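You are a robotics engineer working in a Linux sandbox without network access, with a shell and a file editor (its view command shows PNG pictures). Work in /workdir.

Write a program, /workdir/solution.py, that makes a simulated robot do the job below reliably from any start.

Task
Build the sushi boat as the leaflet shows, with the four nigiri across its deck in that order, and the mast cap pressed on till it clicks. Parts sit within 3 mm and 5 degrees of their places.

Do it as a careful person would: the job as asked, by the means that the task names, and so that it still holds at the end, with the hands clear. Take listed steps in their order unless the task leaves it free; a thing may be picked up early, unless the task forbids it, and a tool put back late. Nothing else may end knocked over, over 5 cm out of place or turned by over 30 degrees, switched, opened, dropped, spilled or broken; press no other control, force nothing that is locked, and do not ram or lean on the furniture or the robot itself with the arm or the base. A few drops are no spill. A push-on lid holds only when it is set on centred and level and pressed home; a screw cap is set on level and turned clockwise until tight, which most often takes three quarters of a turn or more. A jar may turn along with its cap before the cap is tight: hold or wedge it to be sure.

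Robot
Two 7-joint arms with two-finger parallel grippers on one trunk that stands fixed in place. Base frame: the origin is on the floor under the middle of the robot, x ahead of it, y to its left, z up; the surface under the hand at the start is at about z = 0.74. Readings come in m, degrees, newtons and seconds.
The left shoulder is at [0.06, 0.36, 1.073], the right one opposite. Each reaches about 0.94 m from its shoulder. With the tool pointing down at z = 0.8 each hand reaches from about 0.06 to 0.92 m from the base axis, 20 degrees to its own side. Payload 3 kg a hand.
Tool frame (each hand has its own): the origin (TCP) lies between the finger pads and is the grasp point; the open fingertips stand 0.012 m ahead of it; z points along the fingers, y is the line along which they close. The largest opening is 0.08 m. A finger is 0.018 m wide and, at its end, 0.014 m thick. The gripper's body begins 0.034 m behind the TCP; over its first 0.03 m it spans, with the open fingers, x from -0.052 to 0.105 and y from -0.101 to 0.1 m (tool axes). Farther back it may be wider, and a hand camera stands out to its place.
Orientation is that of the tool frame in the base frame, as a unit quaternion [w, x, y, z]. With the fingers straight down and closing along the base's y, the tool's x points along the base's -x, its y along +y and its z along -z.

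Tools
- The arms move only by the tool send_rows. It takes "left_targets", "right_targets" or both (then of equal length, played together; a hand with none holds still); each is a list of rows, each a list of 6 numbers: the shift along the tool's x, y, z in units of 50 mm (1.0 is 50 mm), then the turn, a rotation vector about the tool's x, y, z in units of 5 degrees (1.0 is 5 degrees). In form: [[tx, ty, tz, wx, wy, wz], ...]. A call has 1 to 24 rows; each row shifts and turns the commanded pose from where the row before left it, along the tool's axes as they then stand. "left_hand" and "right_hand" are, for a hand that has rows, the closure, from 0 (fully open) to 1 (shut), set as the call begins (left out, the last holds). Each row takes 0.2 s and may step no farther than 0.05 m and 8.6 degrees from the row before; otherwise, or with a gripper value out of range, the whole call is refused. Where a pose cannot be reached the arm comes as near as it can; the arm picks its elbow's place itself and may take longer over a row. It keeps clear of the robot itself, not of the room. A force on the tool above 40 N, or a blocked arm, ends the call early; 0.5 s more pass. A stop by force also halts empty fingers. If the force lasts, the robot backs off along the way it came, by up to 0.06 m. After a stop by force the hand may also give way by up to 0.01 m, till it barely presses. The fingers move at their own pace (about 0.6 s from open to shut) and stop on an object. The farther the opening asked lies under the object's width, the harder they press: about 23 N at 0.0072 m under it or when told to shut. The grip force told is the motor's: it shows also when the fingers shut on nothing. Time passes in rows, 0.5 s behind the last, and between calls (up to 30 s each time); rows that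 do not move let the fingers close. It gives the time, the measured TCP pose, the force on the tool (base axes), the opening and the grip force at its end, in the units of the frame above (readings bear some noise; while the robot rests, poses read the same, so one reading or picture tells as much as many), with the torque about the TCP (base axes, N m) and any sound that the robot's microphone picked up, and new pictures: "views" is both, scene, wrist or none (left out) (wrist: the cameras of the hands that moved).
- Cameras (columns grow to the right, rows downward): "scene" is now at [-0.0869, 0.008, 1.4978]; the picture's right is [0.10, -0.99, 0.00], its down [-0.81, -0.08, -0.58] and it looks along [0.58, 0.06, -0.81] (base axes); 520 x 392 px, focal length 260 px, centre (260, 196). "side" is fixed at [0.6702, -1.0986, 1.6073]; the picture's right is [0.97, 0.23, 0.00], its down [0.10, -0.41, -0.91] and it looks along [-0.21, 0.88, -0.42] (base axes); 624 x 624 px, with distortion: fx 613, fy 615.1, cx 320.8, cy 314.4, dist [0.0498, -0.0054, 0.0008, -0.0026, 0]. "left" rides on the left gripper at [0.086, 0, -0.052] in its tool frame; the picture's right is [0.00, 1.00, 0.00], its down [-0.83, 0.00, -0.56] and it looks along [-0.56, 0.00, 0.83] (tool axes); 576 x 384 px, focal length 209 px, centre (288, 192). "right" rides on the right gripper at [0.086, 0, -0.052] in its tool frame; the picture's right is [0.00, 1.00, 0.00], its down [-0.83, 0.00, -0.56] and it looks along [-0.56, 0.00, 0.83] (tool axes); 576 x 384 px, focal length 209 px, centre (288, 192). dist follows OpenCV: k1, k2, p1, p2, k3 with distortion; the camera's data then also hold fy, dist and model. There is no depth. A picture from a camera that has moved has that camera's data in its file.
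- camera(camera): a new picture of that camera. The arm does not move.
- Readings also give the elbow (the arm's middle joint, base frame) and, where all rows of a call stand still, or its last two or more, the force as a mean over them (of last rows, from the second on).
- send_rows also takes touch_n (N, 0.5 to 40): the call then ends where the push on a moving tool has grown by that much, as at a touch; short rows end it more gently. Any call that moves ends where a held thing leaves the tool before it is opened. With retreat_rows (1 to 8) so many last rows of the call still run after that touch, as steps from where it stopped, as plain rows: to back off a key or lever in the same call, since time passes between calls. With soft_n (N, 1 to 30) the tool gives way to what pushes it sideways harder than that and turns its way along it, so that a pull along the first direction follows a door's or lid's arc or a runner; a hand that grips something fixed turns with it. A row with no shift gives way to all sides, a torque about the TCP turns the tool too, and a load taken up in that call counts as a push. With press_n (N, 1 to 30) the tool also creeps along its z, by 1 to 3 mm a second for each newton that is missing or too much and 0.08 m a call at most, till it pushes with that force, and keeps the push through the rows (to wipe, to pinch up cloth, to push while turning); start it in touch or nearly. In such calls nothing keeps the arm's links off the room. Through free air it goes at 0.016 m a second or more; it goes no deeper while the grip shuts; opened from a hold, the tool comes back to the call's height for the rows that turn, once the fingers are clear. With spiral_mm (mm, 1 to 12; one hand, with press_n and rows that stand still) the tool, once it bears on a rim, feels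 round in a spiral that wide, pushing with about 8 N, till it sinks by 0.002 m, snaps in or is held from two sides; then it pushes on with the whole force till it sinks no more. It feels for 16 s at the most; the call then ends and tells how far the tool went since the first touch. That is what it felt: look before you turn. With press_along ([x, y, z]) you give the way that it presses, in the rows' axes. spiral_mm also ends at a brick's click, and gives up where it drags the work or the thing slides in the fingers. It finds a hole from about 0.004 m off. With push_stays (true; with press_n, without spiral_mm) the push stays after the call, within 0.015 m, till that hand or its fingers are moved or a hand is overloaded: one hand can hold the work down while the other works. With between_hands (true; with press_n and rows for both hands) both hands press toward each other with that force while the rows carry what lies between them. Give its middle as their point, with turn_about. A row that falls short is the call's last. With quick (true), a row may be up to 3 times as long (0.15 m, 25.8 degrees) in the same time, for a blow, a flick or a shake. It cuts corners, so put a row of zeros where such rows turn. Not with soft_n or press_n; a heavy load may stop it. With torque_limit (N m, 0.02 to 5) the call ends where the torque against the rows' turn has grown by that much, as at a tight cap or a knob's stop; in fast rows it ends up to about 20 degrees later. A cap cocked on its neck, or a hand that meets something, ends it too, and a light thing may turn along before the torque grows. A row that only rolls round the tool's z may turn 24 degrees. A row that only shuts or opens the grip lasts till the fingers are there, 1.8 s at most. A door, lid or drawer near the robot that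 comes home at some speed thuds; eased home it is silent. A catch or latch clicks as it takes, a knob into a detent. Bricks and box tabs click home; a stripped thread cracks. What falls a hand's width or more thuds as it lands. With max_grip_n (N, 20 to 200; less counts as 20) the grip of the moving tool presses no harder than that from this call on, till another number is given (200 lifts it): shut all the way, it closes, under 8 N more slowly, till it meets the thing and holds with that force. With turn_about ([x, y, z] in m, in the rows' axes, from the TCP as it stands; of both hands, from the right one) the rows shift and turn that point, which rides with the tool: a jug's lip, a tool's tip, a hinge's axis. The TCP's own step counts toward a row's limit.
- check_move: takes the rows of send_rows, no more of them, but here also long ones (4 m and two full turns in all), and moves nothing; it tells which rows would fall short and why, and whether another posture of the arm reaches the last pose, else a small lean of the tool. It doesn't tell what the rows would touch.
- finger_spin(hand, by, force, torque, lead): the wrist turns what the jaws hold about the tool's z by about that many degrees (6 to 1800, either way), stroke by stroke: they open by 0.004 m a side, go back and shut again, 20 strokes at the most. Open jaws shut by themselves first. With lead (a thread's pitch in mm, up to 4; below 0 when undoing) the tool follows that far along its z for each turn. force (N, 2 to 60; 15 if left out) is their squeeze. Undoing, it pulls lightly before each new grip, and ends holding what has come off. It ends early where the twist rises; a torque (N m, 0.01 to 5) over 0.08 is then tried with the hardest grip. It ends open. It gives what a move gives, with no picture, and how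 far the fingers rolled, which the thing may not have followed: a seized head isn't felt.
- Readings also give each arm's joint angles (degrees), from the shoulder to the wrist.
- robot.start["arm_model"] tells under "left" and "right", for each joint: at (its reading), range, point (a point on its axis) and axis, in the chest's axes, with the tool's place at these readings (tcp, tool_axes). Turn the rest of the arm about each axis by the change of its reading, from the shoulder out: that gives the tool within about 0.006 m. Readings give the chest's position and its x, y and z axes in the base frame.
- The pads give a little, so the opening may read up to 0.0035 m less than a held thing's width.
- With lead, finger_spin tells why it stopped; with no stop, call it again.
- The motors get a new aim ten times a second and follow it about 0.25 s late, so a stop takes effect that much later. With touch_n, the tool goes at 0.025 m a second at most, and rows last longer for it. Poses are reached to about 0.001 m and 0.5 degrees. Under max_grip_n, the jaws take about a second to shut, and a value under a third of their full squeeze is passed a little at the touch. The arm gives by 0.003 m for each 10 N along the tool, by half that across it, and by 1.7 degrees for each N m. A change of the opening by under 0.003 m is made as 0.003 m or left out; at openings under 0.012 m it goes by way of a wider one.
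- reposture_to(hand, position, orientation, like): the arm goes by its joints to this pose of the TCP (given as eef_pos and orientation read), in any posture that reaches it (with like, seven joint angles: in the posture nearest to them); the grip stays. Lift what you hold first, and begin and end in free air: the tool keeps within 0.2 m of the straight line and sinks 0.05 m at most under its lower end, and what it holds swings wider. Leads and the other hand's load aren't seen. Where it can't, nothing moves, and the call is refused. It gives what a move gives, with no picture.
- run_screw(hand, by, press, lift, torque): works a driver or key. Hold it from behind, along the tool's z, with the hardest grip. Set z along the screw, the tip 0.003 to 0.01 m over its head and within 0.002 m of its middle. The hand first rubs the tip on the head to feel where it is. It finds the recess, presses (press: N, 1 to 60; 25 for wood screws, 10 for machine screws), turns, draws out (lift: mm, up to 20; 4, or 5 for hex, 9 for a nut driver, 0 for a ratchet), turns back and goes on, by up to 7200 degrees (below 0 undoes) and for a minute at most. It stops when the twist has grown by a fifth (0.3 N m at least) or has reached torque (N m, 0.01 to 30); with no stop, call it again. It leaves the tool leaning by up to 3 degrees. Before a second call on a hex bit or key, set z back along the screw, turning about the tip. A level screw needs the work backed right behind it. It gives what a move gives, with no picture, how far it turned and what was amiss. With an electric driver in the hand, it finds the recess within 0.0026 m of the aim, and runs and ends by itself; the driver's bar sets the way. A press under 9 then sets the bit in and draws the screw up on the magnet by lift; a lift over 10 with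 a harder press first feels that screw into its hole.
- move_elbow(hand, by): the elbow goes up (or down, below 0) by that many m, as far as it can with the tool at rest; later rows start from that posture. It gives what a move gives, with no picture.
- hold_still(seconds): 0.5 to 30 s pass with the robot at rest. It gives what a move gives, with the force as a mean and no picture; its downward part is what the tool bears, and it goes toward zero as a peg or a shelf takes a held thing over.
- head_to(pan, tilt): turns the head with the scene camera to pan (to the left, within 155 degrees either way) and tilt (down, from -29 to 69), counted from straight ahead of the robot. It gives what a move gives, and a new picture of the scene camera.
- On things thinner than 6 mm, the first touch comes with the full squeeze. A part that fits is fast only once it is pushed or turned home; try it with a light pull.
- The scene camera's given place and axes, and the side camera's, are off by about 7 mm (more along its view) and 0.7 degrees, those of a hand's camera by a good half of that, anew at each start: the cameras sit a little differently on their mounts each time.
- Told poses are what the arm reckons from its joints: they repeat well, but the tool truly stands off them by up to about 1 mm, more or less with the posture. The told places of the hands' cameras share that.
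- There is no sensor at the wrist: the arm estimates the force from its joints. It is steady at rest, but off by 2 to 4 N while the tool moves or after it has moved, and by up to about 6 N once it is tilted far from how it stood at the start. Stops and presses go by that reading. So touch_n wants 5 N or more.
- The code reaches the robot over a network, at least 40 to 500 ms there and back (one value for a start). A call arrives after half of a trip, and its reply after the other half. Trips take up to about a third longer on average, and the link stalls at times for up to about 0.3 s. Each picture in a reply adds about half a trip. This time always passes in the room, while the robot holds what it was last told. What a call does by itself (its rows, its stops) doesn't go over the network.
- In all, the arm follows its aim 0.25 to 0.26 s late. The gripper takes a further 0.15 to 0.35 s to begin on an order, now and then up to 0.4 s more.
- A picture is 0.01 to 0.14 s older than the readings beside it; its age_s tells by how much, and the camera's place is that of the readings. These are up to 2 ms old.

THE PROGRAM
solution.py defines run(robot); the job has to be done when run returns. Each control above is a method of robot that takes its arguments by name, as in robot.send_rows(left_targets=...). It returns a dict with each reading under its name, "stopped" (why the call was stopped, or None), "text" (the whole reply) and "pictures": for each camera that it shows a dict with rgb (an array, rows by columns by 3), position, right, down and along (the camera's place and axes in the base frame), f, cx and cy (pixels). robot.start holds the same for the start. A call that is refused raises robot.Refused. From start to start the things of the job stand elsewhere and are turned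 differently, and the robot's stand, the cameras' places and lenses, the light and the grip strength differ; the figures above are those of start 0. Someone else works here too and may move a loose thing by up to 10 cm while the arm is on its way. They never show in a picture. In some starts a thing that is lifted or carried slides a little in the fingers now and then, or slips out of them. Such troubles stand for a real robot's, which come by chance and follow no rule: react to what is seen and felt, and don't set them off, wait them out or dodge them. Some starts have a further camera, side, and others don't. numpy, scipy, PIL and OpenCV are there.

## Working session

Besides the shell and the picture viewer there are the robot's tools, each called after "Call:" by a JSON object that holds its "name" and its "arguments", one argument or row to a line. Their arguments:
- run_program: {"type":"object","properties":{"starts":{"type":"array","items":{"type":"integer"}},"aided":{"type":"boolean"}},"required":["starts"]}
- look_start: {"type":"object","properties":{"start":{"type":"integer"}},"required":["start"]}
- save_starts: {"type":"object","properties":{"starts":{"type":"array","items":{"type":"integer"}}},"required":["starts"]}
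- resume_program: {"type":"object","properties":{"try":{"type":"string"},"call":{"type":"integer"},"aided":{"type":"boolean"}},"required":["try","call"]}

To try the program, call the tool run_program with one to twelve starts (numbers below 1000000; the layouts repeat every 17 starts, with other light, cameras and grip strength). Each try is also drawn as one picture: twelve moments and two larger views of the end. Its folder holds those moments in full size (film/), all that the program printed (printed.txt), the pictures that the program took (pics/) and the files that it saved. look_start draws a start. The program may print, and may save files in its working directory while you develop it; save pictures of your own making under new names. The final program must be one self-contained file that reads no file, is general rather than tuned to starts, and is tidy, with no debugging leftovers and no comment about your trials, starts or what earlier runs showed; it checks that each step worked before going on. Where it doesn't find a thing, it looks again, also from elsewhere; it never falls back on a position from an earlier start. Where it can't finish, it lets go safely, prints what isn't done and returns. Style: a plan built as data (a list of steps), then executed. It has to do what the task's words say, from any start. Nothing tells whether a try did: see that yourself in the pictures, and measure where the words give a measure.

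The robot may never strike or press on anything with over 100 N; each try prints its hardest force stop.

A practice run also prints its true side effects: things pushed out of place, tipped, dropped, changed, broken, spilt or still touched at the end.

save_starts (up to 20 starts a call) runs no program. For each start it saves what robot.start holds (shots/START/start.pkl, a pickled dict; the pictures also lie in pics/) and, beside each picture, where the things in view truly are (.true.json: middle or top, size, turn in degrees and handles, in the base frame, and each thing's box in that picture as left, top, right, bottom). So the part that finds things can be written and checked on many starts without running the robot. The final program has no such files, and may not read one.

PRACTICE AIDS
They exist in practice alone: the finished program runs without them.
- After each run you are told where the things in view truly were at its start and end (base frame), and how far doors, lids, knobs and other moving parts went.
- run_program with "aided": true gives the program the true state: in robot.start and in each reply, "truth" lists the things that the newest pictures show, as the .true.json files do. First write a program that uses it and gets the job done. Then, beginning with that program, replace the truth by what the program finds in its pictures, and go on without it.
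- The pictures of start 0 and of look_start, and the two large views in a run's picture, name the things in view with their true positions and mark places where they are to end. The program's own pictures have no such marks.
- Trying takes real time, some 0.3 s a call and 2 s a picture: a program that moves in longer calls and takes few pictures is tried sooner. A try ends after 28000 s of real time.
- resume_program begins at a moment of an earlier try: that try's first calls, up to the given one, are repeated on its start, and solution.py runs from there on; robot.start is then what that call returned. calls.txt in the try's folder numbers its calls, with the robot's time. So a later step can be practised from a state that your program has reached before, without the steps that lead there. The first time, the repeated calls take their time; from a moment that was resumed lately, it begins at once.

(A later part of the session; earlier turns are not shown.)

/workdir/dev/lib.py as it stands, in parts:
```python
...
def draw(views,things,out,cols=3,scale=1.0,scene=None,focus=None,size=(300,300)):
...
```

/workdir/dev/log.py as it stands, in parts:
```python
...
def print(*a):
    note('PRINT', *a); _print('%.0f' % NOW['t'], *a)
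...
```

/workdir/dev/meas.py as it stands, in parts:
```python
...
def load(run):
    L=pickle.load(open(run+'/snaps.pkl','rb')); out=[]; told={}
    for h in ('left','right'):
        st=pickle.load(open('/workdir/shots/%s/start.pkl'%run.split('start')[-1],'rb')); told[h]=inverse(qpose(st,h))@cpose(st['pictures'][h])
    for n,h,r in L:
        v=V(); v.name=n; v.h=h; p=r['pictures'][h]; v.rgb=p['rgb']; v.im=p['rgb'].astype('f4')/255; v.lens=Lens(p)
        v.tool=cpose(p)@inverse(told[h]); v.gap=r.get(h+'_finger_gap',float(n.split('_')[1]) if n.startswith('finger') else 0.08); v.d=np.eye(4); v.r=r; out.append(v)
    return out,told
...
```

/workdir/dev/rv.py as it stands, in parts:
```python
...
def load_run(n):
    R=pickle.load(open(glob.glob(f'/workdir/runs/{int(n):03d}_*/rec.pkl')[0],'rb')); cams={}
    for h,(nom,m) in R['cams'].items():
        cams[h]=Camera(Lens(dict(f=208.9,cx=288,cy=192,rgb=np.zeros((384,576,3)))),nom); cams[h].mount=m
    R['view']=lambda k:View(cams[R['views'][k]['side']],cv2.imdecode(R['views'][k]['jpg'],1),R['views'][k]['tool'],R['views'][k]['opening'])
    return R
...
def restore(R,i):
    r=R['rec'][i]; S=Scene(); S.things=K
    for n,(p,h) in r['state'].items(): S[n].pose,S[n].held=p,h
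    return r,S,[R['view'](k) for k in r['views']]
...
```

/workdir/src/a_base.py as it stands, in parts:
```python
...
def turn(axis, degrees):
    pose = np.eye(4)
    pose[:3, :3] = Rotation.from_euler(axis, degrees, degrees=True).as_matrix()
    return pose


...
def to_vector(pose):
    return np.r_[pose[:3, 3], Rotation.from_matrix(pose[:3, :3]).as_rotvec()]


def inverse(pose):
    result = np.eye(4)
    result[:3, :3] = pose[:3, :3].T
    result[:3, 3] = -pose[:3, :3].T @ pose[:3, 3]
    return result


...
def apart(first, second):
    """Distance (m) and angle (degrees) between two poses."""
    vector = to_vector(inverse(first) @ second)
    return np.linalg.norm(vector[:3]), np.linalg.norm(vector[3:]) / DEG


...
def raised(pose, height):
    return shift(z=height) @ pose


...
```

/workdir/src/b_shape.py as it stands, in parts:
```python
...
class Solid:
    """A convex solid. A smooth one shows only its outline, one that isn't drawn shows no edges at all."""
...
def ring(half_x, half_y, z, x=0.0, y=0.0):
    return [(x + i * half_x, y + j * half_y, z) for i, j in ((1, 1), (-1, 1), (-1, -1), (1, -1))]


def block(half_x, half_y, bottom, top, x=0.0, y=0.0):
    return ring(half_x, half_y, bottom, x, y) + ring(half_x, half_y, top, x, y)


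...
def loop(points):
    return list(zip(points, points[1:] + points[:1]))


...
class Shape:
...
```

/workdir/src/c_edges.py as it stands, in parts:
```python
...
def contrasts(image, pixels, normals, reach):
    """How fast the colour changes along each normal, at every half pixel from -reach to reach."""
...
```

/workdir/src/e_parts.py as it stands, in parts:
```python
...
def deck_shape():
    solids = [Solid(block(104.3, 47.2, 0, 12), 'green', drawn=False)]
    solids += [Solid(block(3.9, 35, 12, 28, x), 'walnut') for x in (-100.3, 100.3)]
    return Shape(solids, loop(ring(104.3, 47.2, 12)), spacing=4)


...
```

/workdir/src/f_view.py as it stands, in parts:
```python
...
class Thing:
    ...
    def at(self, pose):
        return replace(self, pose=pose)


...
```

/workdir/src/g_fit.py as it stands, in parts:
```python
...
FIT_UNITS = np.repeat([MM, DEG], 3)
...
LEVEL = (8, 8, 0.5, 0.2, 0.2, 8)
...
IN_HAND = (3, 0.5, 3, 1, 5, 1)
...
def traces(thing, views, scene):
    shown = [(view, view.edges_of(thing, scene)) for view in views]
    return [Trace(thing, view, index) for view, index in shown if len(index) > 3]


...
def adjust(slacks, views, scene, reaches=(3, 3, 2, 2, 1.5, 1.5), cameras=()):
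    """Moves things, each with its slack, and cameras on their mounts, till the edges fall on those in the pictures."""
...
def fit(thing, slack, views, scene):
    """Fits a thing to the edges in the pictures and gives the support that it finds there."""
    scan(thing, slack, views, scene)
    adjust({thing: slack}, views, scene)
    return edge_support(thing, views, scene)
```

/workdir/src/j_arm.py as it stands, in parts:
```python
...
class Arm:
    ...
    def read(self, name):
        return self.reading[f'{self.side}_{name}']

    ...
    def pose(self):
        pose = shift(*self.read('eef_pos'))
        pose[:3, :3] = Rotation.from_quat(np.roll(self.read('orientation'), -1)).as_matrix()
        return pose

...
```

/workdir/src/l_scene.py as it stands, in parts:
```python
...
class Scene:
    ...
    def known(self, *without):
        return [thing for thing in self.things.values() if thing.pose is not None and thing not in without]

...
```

```bash
cd /workdir; cat src/c_edges.py src/d_chain.py; cat dev/log.py dev/rv.py dev/lib.py dev/build.sh
```

```text
# ---------------------------------------------------------------- fitting edges to pictures

def sample(image, pixels):
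    """The image at sub-pixel places (an array whose last axis is column, row)."""
    flat = pixels.reshape(-1, 2).astype(np.float32)
    padded = np.vstack([flat, np.zeros((-len(flat) % 1000 + 1000, 2), np.float32)]).reshape(-1, 1000, 2)
    values = cv2.remap(image, padded[..., 0], padded[..., 1], cv2.INTER_LINEAR, borderMode=cv2.BORDER_REPLICATE)
    return values.reshape(-1, *image.shape[2:])[:len(flat)].reshape(*pixels.shape[:-1], *image.shape[2:])


class Lens:
    def __init__(self, picture):
        self.focal = picture['f']
        self.centre = np.array([picture['cx'], picture['cy']]) - 0.5
        self.size = np.array(picture['rgb'].shape[1::-1])

    def project(self, points):
        """Pixels of points that are given in the camera's frame."""
        return self.centre + self.focal * points[..., :2] / np.maximum(points[..., 2:], 1e-3)

    def covers(self, points, border=4):
        pixels = self.project(points)
        return (points[..., 2] > 0.02) & ((pixels > border) & (pixels < self.size - 1 - border)).all(axis=-1)


def edge_normals(points, tangents, lens):
    pixels = lens.project(points)
    along = unit(lens.project(points + 1e-4 * tangents) - pixels)
    return pixels, np.c_[-along[:, 1], along[:, 0]]


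def crowded(pixels, normals, numbers):
    """Which edge points have another edge running so close by that the two blur together."""
    result = np.zeros(len(pixels), bool)
    first, second = cKDTree(pixels).query_pairs(4.0, output_type='ndarray').T
    across = np.abs(((pixels[first] - pixels[second]) * normals[first]).sum(axis=1))
    close = ((numbers[first] != numbers[second]) & (across > 0.35) & (across < 2.6)
             & (np.abs((normals[first] * normals[second]).sum(axis=1)) > 0.9))
    result[first[close]] = result[second[close]] = True
    return result


def contrasts(image, pixels, normals, reach):
    """How fast the colour changes along each normal, at every half pixel from -reach to reach."""
    offsets = np.arange(-reach - 0.75, reach + 0.8, 0.5)
    along = np.c_[normals[:, 1], -normals[:, 0]]
    places = pixels[:, None] + offsets[:, None] * normals[:, None]
    profile = sum(sample(image, places + aside * along[:, None]) for aside in (-1.2, 0, 1.2)) / 3
    change = profile[:, 3:] - profile[:, :-3]
    return np.sqrt(np.einsum('ijk,ijk->ij', change, change))


def find_edges(image, pixels, normals, reach):
    """The offset along each normal to the likeliest edge within reach, and its contrast."""
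    slope = contrasts(image, pixels, normals, reach + 0.5)
    offsets = np.arange(-reach, reach + 0.1, 0.5)
    before, middle, after = slope[:, :-2], slope[:, 1:-1], slope[:, 2:]
    peaks = np.where((middle >= before) & (middle > after), middle, 0)
    best = np.arange(len(pixels)), (peaks * np.exp(-0.5 * (offsets / (0.7 * reach)) ** 2)).argmax(axis=1)
    bend = np.minimum(before[best] - 2 * middle[best] + after[best], -1e-9)
    fine = np.clip(0.25 * (before[best] - after[best]) / bend, -0.25, 0.25)
    return offsets[best[1]] + fine, peaks[best]


def pixel_slopes(points, normals, lens):
    """How far an edge moves across itself (pixels) per shift of its points in the camera's frame."""
    sideways = (normals * points[:, :2]).sum(axis=1) / points[:, 2]
    return np.c_[normals, -sideways] * lens.focal / points[:, 2:]


# ---------------------------------------------------------------- kinematics

class Chain:
    """Forward and inverse kinematics of one arm, for many postures at once."""

    def __init__(self, model, chest):
        self.zero = np.array(model['at']) * DEG
        self.low, self.high = np.array(model['range']).T * DEG
        self.points = apply(chest, model['point'])
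        self.axes = unit(np.array(model['axis']) @ chest[:3, :3].T)
        self.tool = chest @ from_axes(model['tcp'], model['tool_axes'])
        self.cross = np.array([np.cross(np.eye(3), axis) for axis in self.axes])

    def forward(self, joints):
        """Tool poses, and the points and axes of the joints."""
        angles = np.atleast_2d(joints) - self.zero
        count = len(angles)
        frame = np.tile(np.eye(4), (count, 1, 1))
        step = frame.copy()
        points, axes = np.empty((count, 7, 3)), np.empty((count, 7, 3))
        sines, versines = np.sin(angles), 1 - np.cos(angles)
        for j, (point, axis, cross) in enumerate(zip(self.points, self.axes, self.cross)):
            points[:, j] = frame[:, :3, :3] @ point + frame[:, :3, 3]
            axes[:, j] = frame[:, :3, :3] @ axis
            step[:, :3, :3] = (np.eye(3) + sines[:, j, None, None] * cross
                               + versines[:, j, None, None] * (cross @ cross))
            step[:, :3, 3] = point - step[:, :3, :3] @ point
            frame = frame @ step
        return frame @ self.tool, points, axes

    def solve(self, targets, seeds, relax=0.3, rounds=40):
        """Postures near the seeds that reach the targets, and whether they do."""
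        joints = np.array(seeds, float)
        for i in range(rounds + 1):
            tools, points, axes = self.forward(joints)
            twist = Rotation.from_matrix(targets[:, :3, :3] @ tools[:, :3, :3].transpose(0, 2, 1))
            error = np.c_[targets[:, :3, 3] - tools[:, :3, 3], 0.3 * twist.as_rotvec()]
            if i == rounds:
                break
            levers = np.cross(axes, tools[:, None, :3, 3] - points)
            jacobian = np.concatenate([levers, 0.3 * axes], axis=2).transpose(0, 2, 1)
            wish = -relax * self.strain_slope(joints) * (i < rounds - 10)
            error = error - (jacobian @ wish[..., None])[..., 0]
            square = jacobian @ jacobian.transpose(0, 2, 1) + 2e-4 * np.eye(6)
            step = wish + (jacobian.transpose(0, 2, 1) @ np.linalg.solve(square, error[..., None]))[..., 0]
            step /= np.maximum(1, np.abs(step).max(axis=1, keepdims=True) / 0.35)
            joints = np.clip(joints + step, self.low + 4 * DEG, self.high - 4 * DEG)
        return joints, np.linalg.norm(error, axis=1) < 0.5 * MM

    def excess(self, joints):
        """How far each joint is inside the last part of its range (signed)."""
        margin = np.array([30, 20, 30, 25, 30, 25, 30]) * DEG
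        low = self.low + margin + np.array([0, 0, 0, 20, 0, 20, 0]) * DEG
        return joints - np.clip(joints, low, self.high - margin)

    def strain_slope(self, joints):
        slope = self.excess(joints)
        slope[:, 2] += 0.4 * joints[:, 2]
        return slope

    def strain(self, joints):
        """A cost that is low with the elbow up and all joints well inside their ranges."""
        return 6 * (self.excess(joints) ** 2).sum(axis=1) + 0.4 * joints[:, 2] ** 2 + 0.1 * joints[:, 4] ** 2

    def postures(self, targets):
        """The easiest posture for each target and its strain (inf where there is none)."""
        targets = np.array(targets)
        reach = targets[:, :3, 3] - self.points[0]
        bearing = np.arctan2(reach[:, 1], reach[:, 0]) * self.axes[0, 2]
        postures, strains = np.zeros((len(targets), 7)), np.full(len(targets), np.inf)
        for twist in (0, -1, 1):
            index = np.flatnonzero(strains > 4)
            if len(index):
                seeds = np.tile(np.array([-40 * twist, 20, 40 * twist, 115, 70 * twist, 50, 0]) * DEG, (3, len(index), 1))
                seeds[..., 0] += bearing[index]
                seeds[..., 6] = np.array([[-150], [-45], [60]]) * DEG
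                joints, reached = self.solve(np.tile(targets[index], (3, 1, 1)), seeds.reshape(-1, 7))
                for k, posture, strain in zip(np.tile(index, 3)[reached], joints[reached], self.strain(joints[reached])):
                    if strain < strains[k]:
                        postures[k], strains[k] = posture, strain
        return postures, strains


# ---- development logging (not part of the final program)
import pickle, time, traceback
DBG = []
LOG = []
REC = []
NOW = {'truth': None, 't': 0}
def note(*a):
    LOG.append('%6.1f ' % NOW['t'] + ' '.join(str(x) for x in a))
def vec(v):
    return '[' + ' '.join('%.1f' % x for x in v) + ']'
TN = {'hull': 'boat hull', 'deck': 'bamboo deck', 'cabin': 'boat cabin', 'roof': 'cabin roof', 'railing': 'boat railing', 'other railing': 'boat railing',
      'mast': 'boat mast', 'sail': 'boat sail', 'cap': 'mast cap', 'slate': 'sushi slate', **{n: n + ' nigiri' for n in NIGIRI}}
def vs_truth(thing, pose):
    m = apply(pose, thing.shape.middle)
    c = [t for t in NOW['truth'] or [] if t['name'] == TN.get(thing.name)]
    if not c:
        return ''
    t = min(c, key=lambda t: np.linalg.norm(m - t['centre']))
    d = (m - t['centre']) / MM
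    if thing.name == 'hull':
        d[2] = (pose[2, 3] - 0.792) / MM
    per = 360 / min(thing.folds, 4)
    return 'err' + vec(d) + ' yaw%.1f tilt%.0f/%s' % ((np.arctan2(pose[1, 0], pose[0, 0]) / DEG - t['yaw'] + per / 2) % per - per / 2, tilt_of(pose), t.get('tilt'))
class Spy:
    def __init__(self, robot):
        self.r = robot; self.start = robot.start; self.Refused = robot.Refused; self.n = 0
    def __getattr__(self, name):
        def call(**k):
            self.n += 1
            try:
                rep = getattr(self.r, name)(**k)
            except self.Refused as e:
                note('REFUSED', name, str(e)[:150]); raise
            NOW['t'] = rep.get('time_s', NOW['t']); NOW['call'] = self.n
            if name == 'camera':
                NOW['truth'] = rep.get('truth')
            if rep.get('stopped') or rep.get('heard'):
                side = 'left' if 'left_targets' in k or k.get('hand') == 'left' else 'right'
                note('  stop:', str(rep.get('stopped'))[:60], 'heard', rep.get('heard'), 'F', vec(rep[side + '_contact_force']))
            return rep
        return call
def wrap(cls, name, before=None, after=None):
    f = getattr(cls, name)
    def g(*a, **k):
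        if before: before(*a, **k)
        r = f(*a, **k)
        if after: after(r, *a, **k)
        return r
    setattr(cls, name, g)
VIEWS = []
def _pic(v, arm, *a):
    v.k = len(VIEWS); VIEWS.append(dict(side=arm.side, jpg=cv2.imencode('.png', v.rgb)[1], tool=v.tool, opening=arm.opening, truth=NOW['truth'], t=NOW['t'], call=NOW.get('call')))
wrap(Arm, 'take_picture', after=_pic)
_fit = fit
def fit(thing, slack, views, scene):
    p = thing.pose; s = _fit(thing, slack, views, scene); NOW['fit'] = (p, thing.pose, s); return s
def state(b):
    return {n: (t.pose, t.held) for n, t in b.scene.things.items()}
def _refit0(b, thing, slack, views):
    REC.append(dict(kind='refit', name=thing.name, slack=slack, views=[v.k for v in views], state=state(b)))
def _refit(r, b, thing, slack, views):
    p, q, s = NOW['fit']; REC[-1]['result'] = (q, s)
    step = np.r_[(apply(q @ inverse(p), thing.at(p).pivot) - thing.at(p).pivot) / MM, to_vector(q @ inverse(p))[3:] / DEG]
    note(' #%d refit' % (len(REC) - 1), thing.name, 'held' * thing.held, 'sup%.2f' % s, '' if r else 'REJECTED', vec(step), vs_truth(thing, views[-1].tool @ q if thing.held else q))
wrap(Builder, 'refit', _refit0, _refit)
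def _spot0(b, thing, views, *a):
    DBG.clear(); NOW['was'] = thing.pose
    REC.append(dict(kind='spot', name=thing.name, args=a, views=[v.k for v in views], state=state(b)))
def _spot(r, b, thing, views, *a):
    d = [x for x in DBG if x[1] is thing.pose]; REC[-1]['result'] = (thing.pose if r else None, 0)
    mv = np.linalg.norm(thing.middle - thing.at(NOW['was']).middle) / MM if r and NOW['was'] is not None else 0
    note(' #%d spot' % (len(REC) - 1), thing.name, len(views), 'views', ('ratio%.2f sup%.2f moved%.0f ' % (d[0][2] / d[0][3], d[0][4], mv) + vs_truth(thing, thing.pose)) if r else 'NOT FOUND')
    if mv > 12: print('moved:', thing.name, round(mv), 'at', NOW['t'])
wrap(Builder, 'spot', _spot0, _spot)
wrap(Builder, 'approach', lambda b, t, h: note('APPROACH', t.name, h.arm.side, 'cost%.1f' % h.cost, 'w%.0f open%.0f' % (h.grip.width / MM, h.opening / MM), 'lean%.0f' % (180 - tilt_of(h.tool)), vec(h.grip.pose[:3, 3] / MM), 'call', NOW.get('call')))
wrap(Builder, 'grasp', lambda b, t, h: note('GRASP', t.name), lambda r, b, t, h: note('  gap%.1f force%.1f' % (h.arm.opening / MM, h.arm.read('finger_force'))))
wrap(Builder, 'park', lambda b, a, *x: note('PARK', a.load.name))
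wrap(Builder, 'insert', lambda b, a, s: note('INSERT', s.part, 'call', NOW.get('call')))
wrap(Builder, 'search', lambda b, t, *x: note('SEARCH', t.name))
wrap(Builder, 'recover', lambda b: note('RECOVER'))
def _rel(b, a, o):
    note('RELEASE', a.load.name, 'F', vec(a.read('contact_force')))
wrap(Builder, 'release', _rel)
wrap(Builder, 'in_place', after=lambda r, b, s, *x: note('IN PLACE' if r else 'NOT IN PLACE', s.part))
wrap(Arm, 'press', after=lambda r, a, f: note('press', f, vec(a.pose[:3, 3] / MM), a.sounds))
_print = print
def print(*a):
    note('PRINT', *a); _print('%.0f' % NOW['t'], *a)
_Builder_init = Builder.__init__
def _init(b, robot):
    _Builder_init(b, robot); NOW['b'] = b
Builder.__init__ = _init
_run = run
def run(robot):
    t0 = time.process_time()
    try:
        _run(Spy(robot))
    except Exception:
        _print(traceback.format_exc()[-1200:])
    finally:
        b = NOW['b']
        open('log.txt', 'w').write('\n'.join(LOG) + '\n')
        start = {k: v for k, v in robot.start.items() if k != 'pictures'}
        pickle.dump(dict(views=VIEWS, rec=REC, start=start, cams={a.side: (a.camera.nominal, a.camera.mount) for a in b.arms}, end=state(b)), open('rec.pkl', 'wb'))
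        _print('cpu %.0f s, %d pictures' % (time.process_time() - t0, len(VIEWS)))
"""show recorded fits: rv.py RUN rec... ; draws the result on the views"""
exec(open('/workdir/dev/lib.py').read()); DBG=[]
def load_run(n):
    R=pickle.load(open(glob.glob(f'/workdir/runs/{int(n):03d}_*/rec.pkl')[0],'rb')); cams={}
    for h,(nom,m) in R['cams'].items():
        cams[h]=Camera(Lens(dict(f=208.9,cx=288,cy=192,rgb=np.zeros((384,576,3)))),nom); cams[h].mount=m
    R['view']=lambda k:View(cams[R['views'][k]['side']],cv2.imdecode(R['views'][k]['jpg'],1),R['views'][k]['tool'],R['views'][k]['opening'])
    return R
K=make_things()
def restore(R,i):
    r=R['rec'][i]; S=Scene(); S.things=K
    for n,(p,h) in r['state'].items(): S[n].pose,S[n].held=p,h
    return r,S,[R['view'](k) for k in r['views']]
if __name__=='__main__':
    R=load_run(sys.argv[1]); ims=[]
    for a in sys.argv[2:]:
        if a[0]=='v':
            im=np.ascontiguousarray(R['view'](int(a[1:])).rgb[::-1,::-1,::-1]); ims.append(cv2.resize(im,None,fx=1.35,fy=1.35)); continue
        r,S,V=restore(R,int(a.rstrip('+'))); t=S[r['name']]
        if r['result'][0] is not None: t.pose=r['result'][0]
        for v in (V if a[-1]=='+' else V[-1:]):
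            im=draw([v],[t] if t.pose is not None else [],None,1,1.35,S.known()); cv2.putText(im,a+' '+t.name,(30,20),0,.6,(0,255,255),2); ims.append(im)
    while len(ims)%2: ims.append(ims[0]*0)
    cv2.imwrite('/workdir/v/d.png',np.vstack([np.hstack(ims[i:i+2]) for i in range(0,len(ims),2)]))
"""dev helpers: load the sources and the survey data"""
import sys,pickle,time,glob,os
FILES=sorted(glob.glob('/workdir/src/*.py'))
for f in FILES: exec(compile(open(f).read(),f,'exec'))
np.set_printoptions(precision=2,suppress=True,linewidth=200)
STARTS=sorted(int(os.path.basename(f)[1:-4]) for f in glob.glob('/workdir/data/s*.pkl'))
def qpose(r,h):
    q=r[h+'_orientation']; T=shift(*r[h+'_eef_pos']); T[:3,:3]=Rotation.from_quat([q[1],q[2],q[3],q[0]]).as_matrix(); return T
def load_survey(s):
    D=pickle.load(open(f'/workdir/data/s{s}.pkl','rb')); st=D['start']
    cams={h:Camera(Lens(st['pictures'][h]),inverse(qpose(st,h))@camera_pose(st['pictures'][h])) for h in ('left','right')}
    views=[View(cams[h],p['rgb'],camera_pose(p)@inverse(cams[h].nominal),o) for h,p,o in D['log']]
    return D,cams,views
def draw(views,things,out,cols=3,scale=1.0,scene=None,focus=None,size=(300,300)):
    ims=[]
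    for i,v in enumerate(views):
        im=cv2.resize((255*(v.rgb[...,::-1]/255.)**0.8).astype('u1'),None,fx=scale,fy=scale,interpolation=cv2.INTER_CUBIC)
        n=0
        for t in things:
            ix=v.edges_of(t,scene if scene is not None else things)
            if len(ix)<4: continue
            px=v.lens.project(apply(v.frame(t)@t.pose,t.shape.edges.points[ix])); w=Trace(t,v,ix).match(3)[1]
            if t is focus: n=len(ix)
            for p,ww in zip(px,w): cv2.circle(im,tuple(np.round(((p+.5)*scale-.5)*8).astype(int)),5,(0,255,0) if ww>0.08 else (255,0,255),-1,cv2.LINE_AA,3)
        if focus is not None:
            if not n: continue
            c=v.lens.project(apply(v.frame(focus),focus.middle))*scale; im=cv2.getRectSubPix(im,size,(round(c[0])+.5,round(c[1])+.5))
        im=np.ascontiguousarray(im[::-1,::-1]); cv2.putText(im,str(i),(5,20),0,0.6,(0,255,255),2); ims.append(im)
    while len(ims)%cols: ims.append(ims[0]*0)
    im=np.vstack([np.hstack(ims[i:i+cols]) for i in range(0,len(ims),cols)])
    if out: cv2.imwrite(out,im)
    return im
cd /workdir; cat src/*.py $1 > solution.py; python -c "import ast;ast.parse(open('solution.py').read())"; wc -l solution.py
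```

```bash
cd /workdir; cat runs/015_start3/log.txt | cut -c1-170 | head -70; ls runs | tail -5
```

```text
  72.0  #0 spot hull 14 views ratio1.03 sup0.59 moved0 err[0.6 -3.4 -1.4] yaw0.8 tilt0/0
  72.0  #1 spot leaflet 14 views ratio0.84 sup0.85 moved0 
  72.0  #2 spot slate 14 views ratio0.91 sup0.71 moved0 err[0.5 -1.3 -1.2] yaw-0.2 tilt0/0
  72.0  #3 spot deck 14 views ratio1.07 sup0.82 moved0 err[0.5 -1.7 -0.6] yaw0.3 tilt0/0
  72.0  #4 spot railing 14 views ratio0.95 sup0.77 moved0 err[0.3 -1.6 0.2] yaw-0.3 tilt0/0
  72.0  #5 spot other railing 14 views ratio0.91 sup0.73 moved0 err[0.8 -1.3 0.3] yaw0.3 tilt0/0
  72.0  #6 spot roof 14 views ratio0.78 sup0.66 moved0 err[1.0 -1.5 0.3] yaw-0.4 tilt0/0
  72.0  #7 spot cabin 14 views ratio1.04 sup0.72 moved0 err[0.5 -0.8 -0.1] yaw-0.4 tilt0/0
  72.0  #8 spot tuna 14 views ratio1.04 sup0.70 moved0 err[0.9 -1.7 0.7] yaw-0.1 tilt4/0
  72.0  #9 spot omelette 14 views ratio0.80 sup0.68 moved0 err[0.9 -1.2 0.4] yaw-0.7 tilt0/0
  72.0  #10 spot prawn 14 views ratio0.65 sup0.71 moved0 err[1.2 -1.6 0.4] yaw0.6 tilt0/0
  72.0  #11 spot mackerel 14 views ratio1.06 sup0.66 moved0 err[0.8 -2.0 0.5] yaw-0.4 tilt0/0
  72.0  #12 spot sail 14 views ratio0.33 sup0.44 moved0 err[0.4 -0.9 -0.0] yaw-0.5 tilt0/0
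  72.0  #13 spot cap 14 views ratio0.82 sup0.33 moved0 err[-0.0 -1.3 0.4] yaw-38.4 tilt85/85
  72.0 APPROACH deck left cost0.0 w8 open26 lean0 [100.3 0.0 26.0] call 39
 118.8  #14 spot deck 2 views ratio1.04 sup0.90 moved1 err[0.4 -1.3 -0.6] yaw0.3 tilt0/0
 118.8 GRASP deck
 135.8  #15 refit deck held sup0.86  [2.2 -0.7 0.1 -0.3 -3.1 -0.0] err[4.3 -1.0 -1.2] yaw0.3 tilt3/0
 135.8   gap7.8 force26.0
 135.8 INSERT deck call 57
 143.7  #16 refit deck held sup0.88  [-5.4 -0.3 0.4 -0.0 2.6 0.2] err[-0.6 -0.8 -1.7] yaw0.3 tilt3/3
 143.7  #17 refit hull  sup0.86  [-0.2 0.0 0.0 0.1 0.0 0.0] err[0.2 -0.4 0.0] yaw0.5 tilt0/0
 149.7  #18 refit deck held sup0.88  [-6.7 -0.2 -0.4 0.2 8.4 0.1] err[-4.6 -0.3 -1.5] yaw-0.5 tilt9/1
 149.7  #19 refit hull  sup0.85  [0.0 0.0 -0.2 0.0 -0.0 -0.0] err[0.2 -0.3 -0.1] yaw0.5 tilt0/0
 156.2  #20 refit deck held sup0.86  [-2.5 -0.2 2.2 0.0 -1.7 -0.3] err[-9.3 -0.4 -1.9] yaw-0.2 tilt2/4
 156.2  #21 refit hull  sup0.82  [0.0 -0.0 -0.2 0.0 0.0 0.0] err[0.2 -0.4 -0.1] yaw0.5 tilt0/0
 164.4   stop: stopped in row 6 (left hand): the force on the tool changed  heard None F [2.7 -0.1 0.0]
 164.4  #22 refit deck held sup0.87  [-1.4 -0.1 0.9 -0.4 -1.4 -0.2] err[-10.7 -1.0 -3.2] yaw-0.2 tilt1/1
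 166.9   stop: stopped in row 5 (left hand): the force on the tool changed  heard None F [2.7 0.3 1.4]
 166.9  #23 refit deck held sup0.85  [-1.2 0.2 0.8 -0.4 -2.0 -0.3] err[-13.4 -1.7 -4.2] yaw0.2 tilt3/0
 169.4 PRINT Setback: the deck did not go home
 169.4 RECOVER
 171.8 INSERT deck call 83
 181.0  #24 refit deck held sup0.93  [2.8 0.3 -3.5 0.5 6.0 0.4] err[8.9 -1.0 -1.9] yaw-0.2 tilt6/3
 181.0  #25 refit hull  sup0.84  [0.6 -0.0 -0.7 0.2 -0.2 0.1] err[0.9 -0.4 -0.6] yaw-0.4 tilt0/0
 187.2  #26 refit deck held sup0.89  [0.0 -0.0 -0.1 -0.1 -0.0 -0.1] err[9.1 -0.5 -0.8] yaw-0.2 tilt1/4
 187.2  #27 refit hull  sup0.78  [-0.1 -0.0 -0.5 0.2 -0.0 -0.0] err[0.8 -0.4 -0.4] yaw-0.5 tilt0/0
 189.4  #28 refit deck held sup0.91  [0.2 0.0 -0.1 0.1 0.1 0.0] err[8.9 -0.8 -0.4] yaw-0.3 tilt0/3
 189.4  #29 refit hull  sup0.77  [0.1 0.0 -0.5 0.2 -0.0 0.1] err[0.9 -0.4 -0.4] yaw-0.4 tilt0/0
 197.5   stop: stopped in row 6 (left hand): the force on the tool changed  heard None F [0.4 0.1 0.2]
 197.5  #30 refit deck held sup0.86  [-1.7 -0.1 1.7 -0.2 1.6 -0.2] err[10.9 -0.6 -1.6] yaw0.6 tilt2/0
 200.0   stop: stopped in row 5 (left hand): the force on the tool changed  heard None F [0.4 0.3 0.1]
 200.0  #31 refit deck held sup0.85  [0.6 0.1 -0.7 0.2 2.1 0.2] err[9.7 -0.2 -1.6] yaw0.5 tilt3/1
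 202.5 PRINT Setback: the deck did not go home
 202.5 RECOVER
 205.0 INSERT deck call 105
 205.0 PARK deck
 205.0 PRINT Setback: found no place to set the deck down
 205.0 RECOVER
 207.6 INSERT deck call 106
 207.6 PARK deck
 207.6 PRINT Setback: found no place to set the deck down
 207.6 RECOVER
 210.2 INSERT deck call 107
 210.2 PARK deck
 210.2 PRINT Setback: found no place to set the deck down
 210.2 RECOVER
 212.8 INSERT deck call 108
 212.8 PARK deck
 212.8 PRINT Setback: found no place to set the deck down
 212.8 RECOVER
 215.3 INSERT deck call 109
 215.3 PARK deck
 215.3 PRINT Setback: found no place to set the deck down
 215.3 RECOVER
 217.9 INSERT deck call 110
 217.9 PARK deck
 217.9 PRINT Setback: found no place to set the deck down
 217.9 PRINT Stopped: found no place to set the deck down. Not done: build in deck, build in railing, build in other railing, build in cabin, build in roof, build in tuna
013_start27
013_start29
013_start30
014_start7
015_start3
```

```bash
cd /workdir; export OMP_NUM_THREADS=1 OPENBLAS_NUM_THREADS=1; python dev/rv.py 15 15 16 18 20; python - <<'E'
import pickle,glob
R=pickle.load(open(glob.glob('/workdir/runs/015_*/rec.pkl')[0],'rb'))
for i in (14,15,16,18,20): print(i,R['rec'][i]['views'])
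for k in (15,16,17,18,19,20):
    v=R['views'][k]; print(k,v['t'],[t for t in v['truth'] if 'deck' in t['name']], v['tool'][:3].round(4).tolist())
E
```

```text
14 [14, 15]
15 [16]
16 [18]
18 [19]
20 [20]
15 118.8 [{'name': 'bamboo deck', 'centre': [0.415, 0.094, 0.754], 'size': [0.209, 0.095, 0.028], 'yaw': -93.0, 'tilt': 0, 'foot_top_z': [0.74, 0.768]}] [[0.9989, -0.0469, 0.0041, 0.4123], [-0.0469, -0.9989, -0.0003, -0.0092], [0.0041, 0.0001, -1.0, 0.8154]]
16 135.8 [{'name': 'bamboo deck', 'centre': [0.414, 0.092, 0.769], 'size': [0.209, 0.095, 0.028], 'yaw': -93.0, 'tilt': 0, 'foot_top_z': [0.754, 0.784]}] [[0.9989, -0.0467, 0.0017, 0.412], [-0.0467, -0.9989, -0.0007, -0.0097], [0.0017, 0.0006, -1.0, 0.7805]]
17 141.2 [{'name': 'bamboo deck', 'centre': [0.52, 0.108, 0.851], 'size': [0.209, 0.095, 0.028], 'yaw': -87.0, 'tilt': 3, 'foot_top_z': [0.835, 0.868]}] [[0.9966, 0.061, 0.0551, 0.5281], [0.0604, -0.9981, 0.0124, 0.0061], [0.0557, -0.0091, -0.9984, 0.8619]]
18 143.7 [{'name': 'bamboo deck', 'centre': [0.568, 0.146, 0.832], 'size': [0.209, 0.095, 0.028], 'yaw': -87.0, 'tilt': 3, 'foot_top_z': [0.815, 0.849]}] [[0.9966, 0.061, 0.0547, 0.5758], [0.0604, -0.9981, 0.0126, 0.0442], [0.0553, -0.0093, -0.9984, 0.8425]]
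19 149.7 [{'name': 'bamboo deck', 'centre': [0.572, 0.146, 0.82], 'size': [0.209, 0.095, 0.028], 'yaw': -86.0, 'tilt': 1, 'foot_top_z': [0.805, 0.834]}] [[0.9977, 0.0664, 0.0146, 0.5814], [0.0663, -0.9978, 0.0084, 0.0449], [0.0151, -0.0074, -0.9999, 0.8303]]
20 156.2 [{'name': 'bamboo deck', 'centre': [0.578, 0.146, 0.809], 'size': [0.209, 0.095, 0.028], 'yaw': -86.0, 'tilt': 4, 'foot_top_z': [0.792, 0.827]}] [[0.9882, 0.0662, -0.1378, 0.5882], [0.0658, -0.9978, -0.0078, 0.045], [-0.138, -0.0014, -0.9904, 0.8197]]
```

View /workdir/v/d.png

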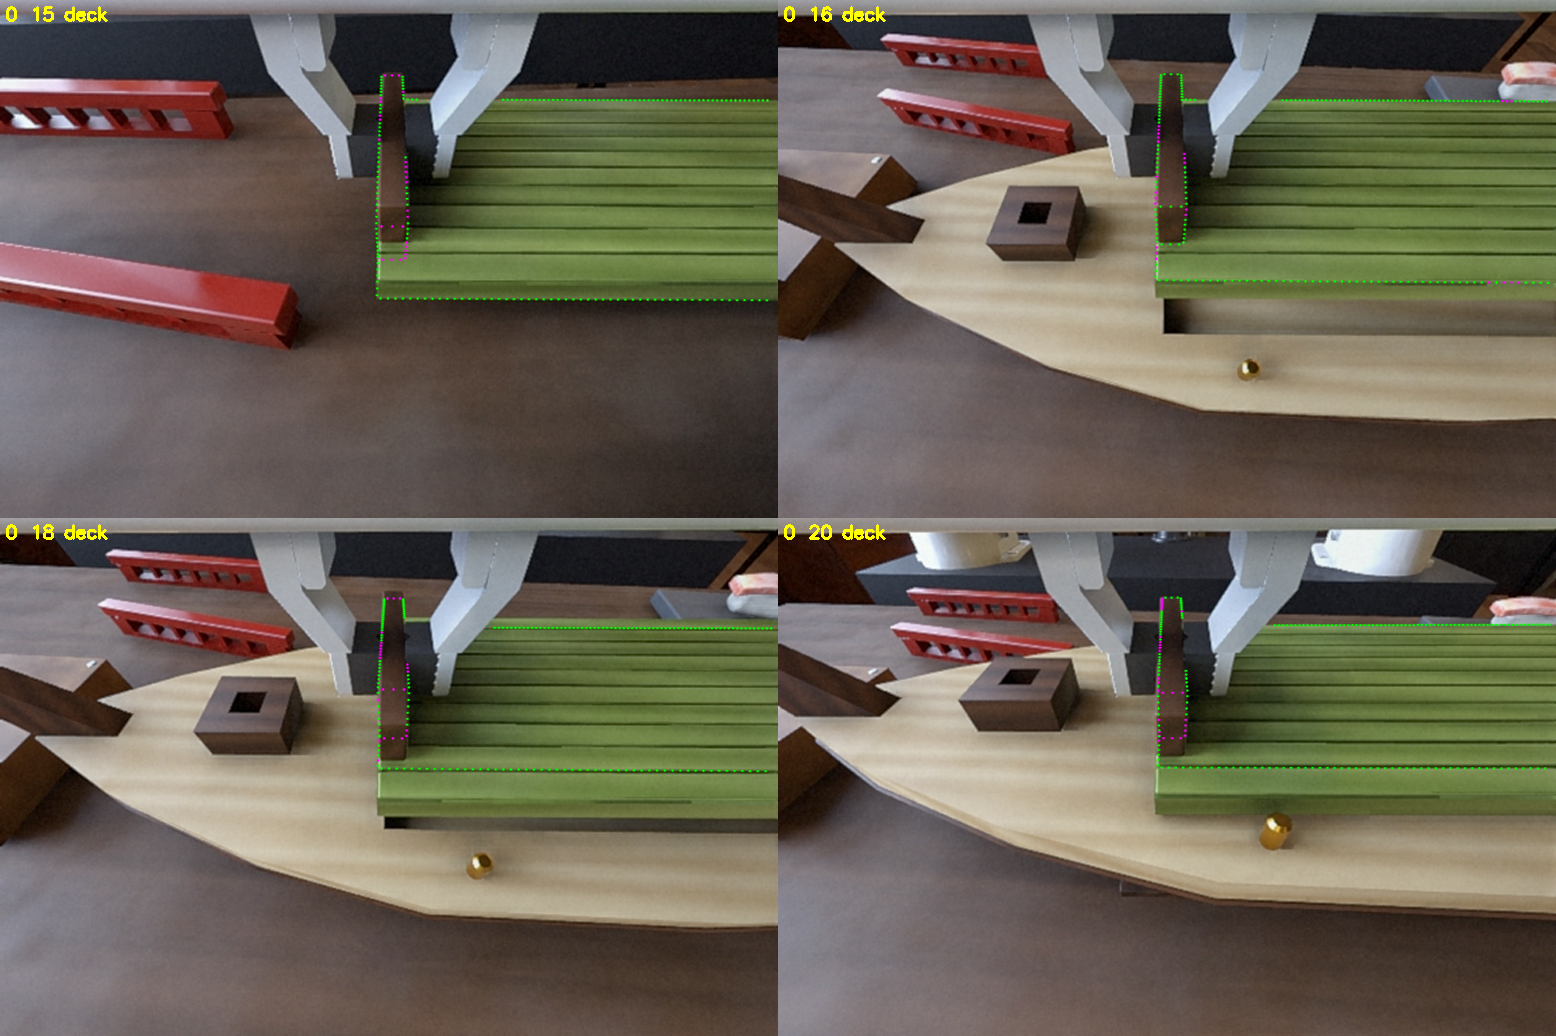

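```bash
cd /workdir; sed -n 38,60p runs/015_start3/calls.txt | cut -c1-260; python - <<'E'
exec(open('/workdir/dev/rv.py').read().split("if __name__")[0])
R=load_run(15)
r,S,V=restore(R,14); p=r['result'][0]; print(p.round(4)); print(S['deck'].pose.round(4))
for g in S['deck'].grips: print((p@g.pose)[:3,3]*1000,(p@turn('z',180)@g.pose)[:3,3]*1000, (S['deck'].pose@g.pose)[:3,3]*1000,(S['deck'].pose@turn('z',180)@g.pose)[:3,3]*1000)
for k in (14,15,16): print(R['views'][k]['tool'][:3,3]*1000)
E
```

```text
38 72.0 s send_rows
39 72.4 s camera
40 104.3 s send_rows
41 108.3 s reposture_to
42 109.8 s send_rows
43 112.2 s reposture_to
44 114.7 s reposture_to
45 116.2 s send_rows
46 116.7 s camera
47 118.8 s send_rows
48 119.2 s camera
49 123.2 s send_rows
50 124.7 s send_rows
51 126.0 s send_rows
52 127.3 s send_rows
53 128.6 s send_rows
54 131.7 s send_rows
55 133.7 s send_rows
56 135.8 s send_rows
57 136.2 s camera
58 138.2 s send_rows
59 139.7 s reposture_to
60 141.2 s send_rows
[[ 0.05 -1.   -0.    0.42]
 [ 1.    0.05 -0.    0.09]
 [ 0.   -0.    1.    0.74]
 [ 0.    0.    0.    1.  ]]
[[ 0.05 -1.    0.    0.42]
 [ 1.    0.05 -0.    0.09]
 [ 0.    0.    1.    0.74]
 [ 0.    0.    0.    1.  ]]
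[420.15 192.91 765.42] [410.53  -7.46 765.34] [420.23 193.01 766.  ] [410.87  -7.37 766.  ]
[420.15 192.91 765.42] [410.53  -7.46 765.34] [420.23 193.01 766.  ] [410.87  -7.37 766.  ]
[360.68 -42.08 835.66]
[412.26  -9.2  815.35]
[412.04  -9.73 780.45]
```

```bash
cd /workdir; export OMP_NUM_THREADS=1 OPENBLAS_NUM_THREADS=1
python - <<'E'
import re
def sub(f,a,b):
    s=open(f).read(); assert s.count(a)==1,(f,a,s.count(a)); open(f,'w').write(s.replace(a,b))
sub('src/e_parts.py',"""[Solid(block(104.3, 47.2, 0, 12), 'green', drawn=False)]""","""[Solid(block(104.3, 47.2, 0, 12), 'green')]""")
sub('src/e_parts.py',"""Shape(solids, loop(ring(104.3, 47.2, 12)), spacing=4)""","""Shape(solids, spacing=4)""")
E
cat > dev/edit.py <<'E'
def sub(f,a,b):
    f='/workdir/src/'+f if '/' not in f else f
    s=open(f).read(); assert s.count(a)==1,(f,a,s.count(a)); open(f,'w').write(s.replace(a,b))
def between(f,a,b,new):
    """replace from the start of a up to (not including) b"""
    f='/workdir/src/'+f if '/' not in f else f
    s=open(f).read(); assert s.count(a)==1,(f,a,s.count(a)); i=s.index(a); j=s.index(b,i+1) if b else len(s); open(f,'w').write(s[:i]+new+s[j:])
E
cat > dev/q1.py <<'E'
exec(open('/workdir/dev/rv.py').read().split("if __name__")[0])
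R=load_run(15)
r,S,V=restore(R,14); p=r['result'][0]
d=S['deck']; d.pose=p
v=R['view'](16)
# reference: lifted 15 mm
d.pose=raised(p,.015); print('scan fit',fit(d,LEVEL,[v],S.known()))
P0=inverse(v.tool)@d.pose; d.pose=P0; d.held=True
g=min((inverse(s@gr.pose) for gr in d.grips for s in d.spins),key=lambda q:apart(q,P0)[0]+apart(q,P0)[1]); print('vs nominal',to_vector(P0@inverse(g))/FIT_UNITS)
def score(t,views,scene):
    c=np.concatenate([contrasts(tr.view.image,tr.pixels,tr.normals,0.5).max(axis=1) for tr in traces(t,views,scene)]); return (c/(c+.3)).mean()
ims=[]
for k in range(16,len(R['views'])):
    v=R['view'](k); a=d.at(P0); adjust({a:IN_HAND},[v],S.known()); b=d.at(P0); fit(b,IN_HAND,[v],S.known())
    print(k,to_vector(a.pose@inverse(P0))/FIT_UNITS,'%.3f'%score(a,[v],S.known()),to_vector(b.pose@inverse(P0))/FIT_UNITS,'%.3f'%score(b,[v],S.known()))
    if k in (16,19): ims.append(draw([v],[a],None,1,2.6,S.known())[100:700,600:1400])
cv2.imwrite('/workdir/v/d.png',np.hstack(ims))
E
python dev/q1.py
```

```text
scan fit 0.933579335793358
vs nominal [-3.17 -0.82  0.01 -0.12 -0.01  0.24]
16 [-0.23  0.12  0.64 -0.25 -0.75 -0.26] 0.385 [-0.25  0.13  0.67 -0.25 -0.77 -0.27] 0.385
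17 [-0.62  0.14  1.36 -0.18 -1.23 -0.1 ] 0.390 [-4.41 -0.05 -3.13 -0.14  5.28 -0.16] 0.434
18 [-0.47 -0.05  0.87 -0.11 -0.73  0.12] 0.321 [-4.58 -0.31 -2.99 -0.27  5.17 -0.2 ] 0.372
19 [-0.34  0.04  0.77 -0.31 -0.69 -0.2 ] 0.347 [ 2.49 -0.47  5.99 -0.2  -3.08 -0.09] 0.394
20 [ 0.09  0.01 -1.11 -0.71 -0.96 -0.06] 0.289 [-1.39 -0.65  1.57  0.07  2.51 -0.11] 0.359
21 [ 0.14  0.06 -0.15  0.21  0.88 -0.15] 0.200 [-1.46 -0.69  0.5  -0.47  2.   -0.28] 0.398
22 [-0.3   0.08 -0.11 -0.15  0.64 -0.18] 0.356 [ 0.09 -0.11 -2.47 -1.17  1.68 -0.88] 0.422
23 [-2.21 -0.07  2.82 -0.16 -1.82 -0.12] 0.348 [-1.95 -0.03  1.68 -0.27  4.3  -0.21] 0.467
24 [-1.93 -0.09  2.44 -0.13 -1.92 -0.13] 0.297 [-1.55 -0.11  1.07 -0.34  4.68 -0.29] 0.363
25 [-2.32 -0.11  3.05 -0.28 -1.47 -0.11] 0.299 [-1.45 -0.26  0.8  -0.52  4.64 -0.41] 0.386
26 [-0.37 -0.11  0.43  0.47  0.6   0.27] 0.302 [-0.96 -0.31  0.29 -0.53  4.97 -0.57] 0.385
27 [-0.54 -0.19  1.45  0.53 -0.58  0.24] 0.154 [-1.8  -0.29  0.89 -0.62  7.35 -0.6 ] 0.421
28 [ 0.62 -0.08 -1.16  0.03  0.27  0.36] 0.184 [-1.26 -0.24 -0.51 -0.05 10.86 -0.21] 0.312
```

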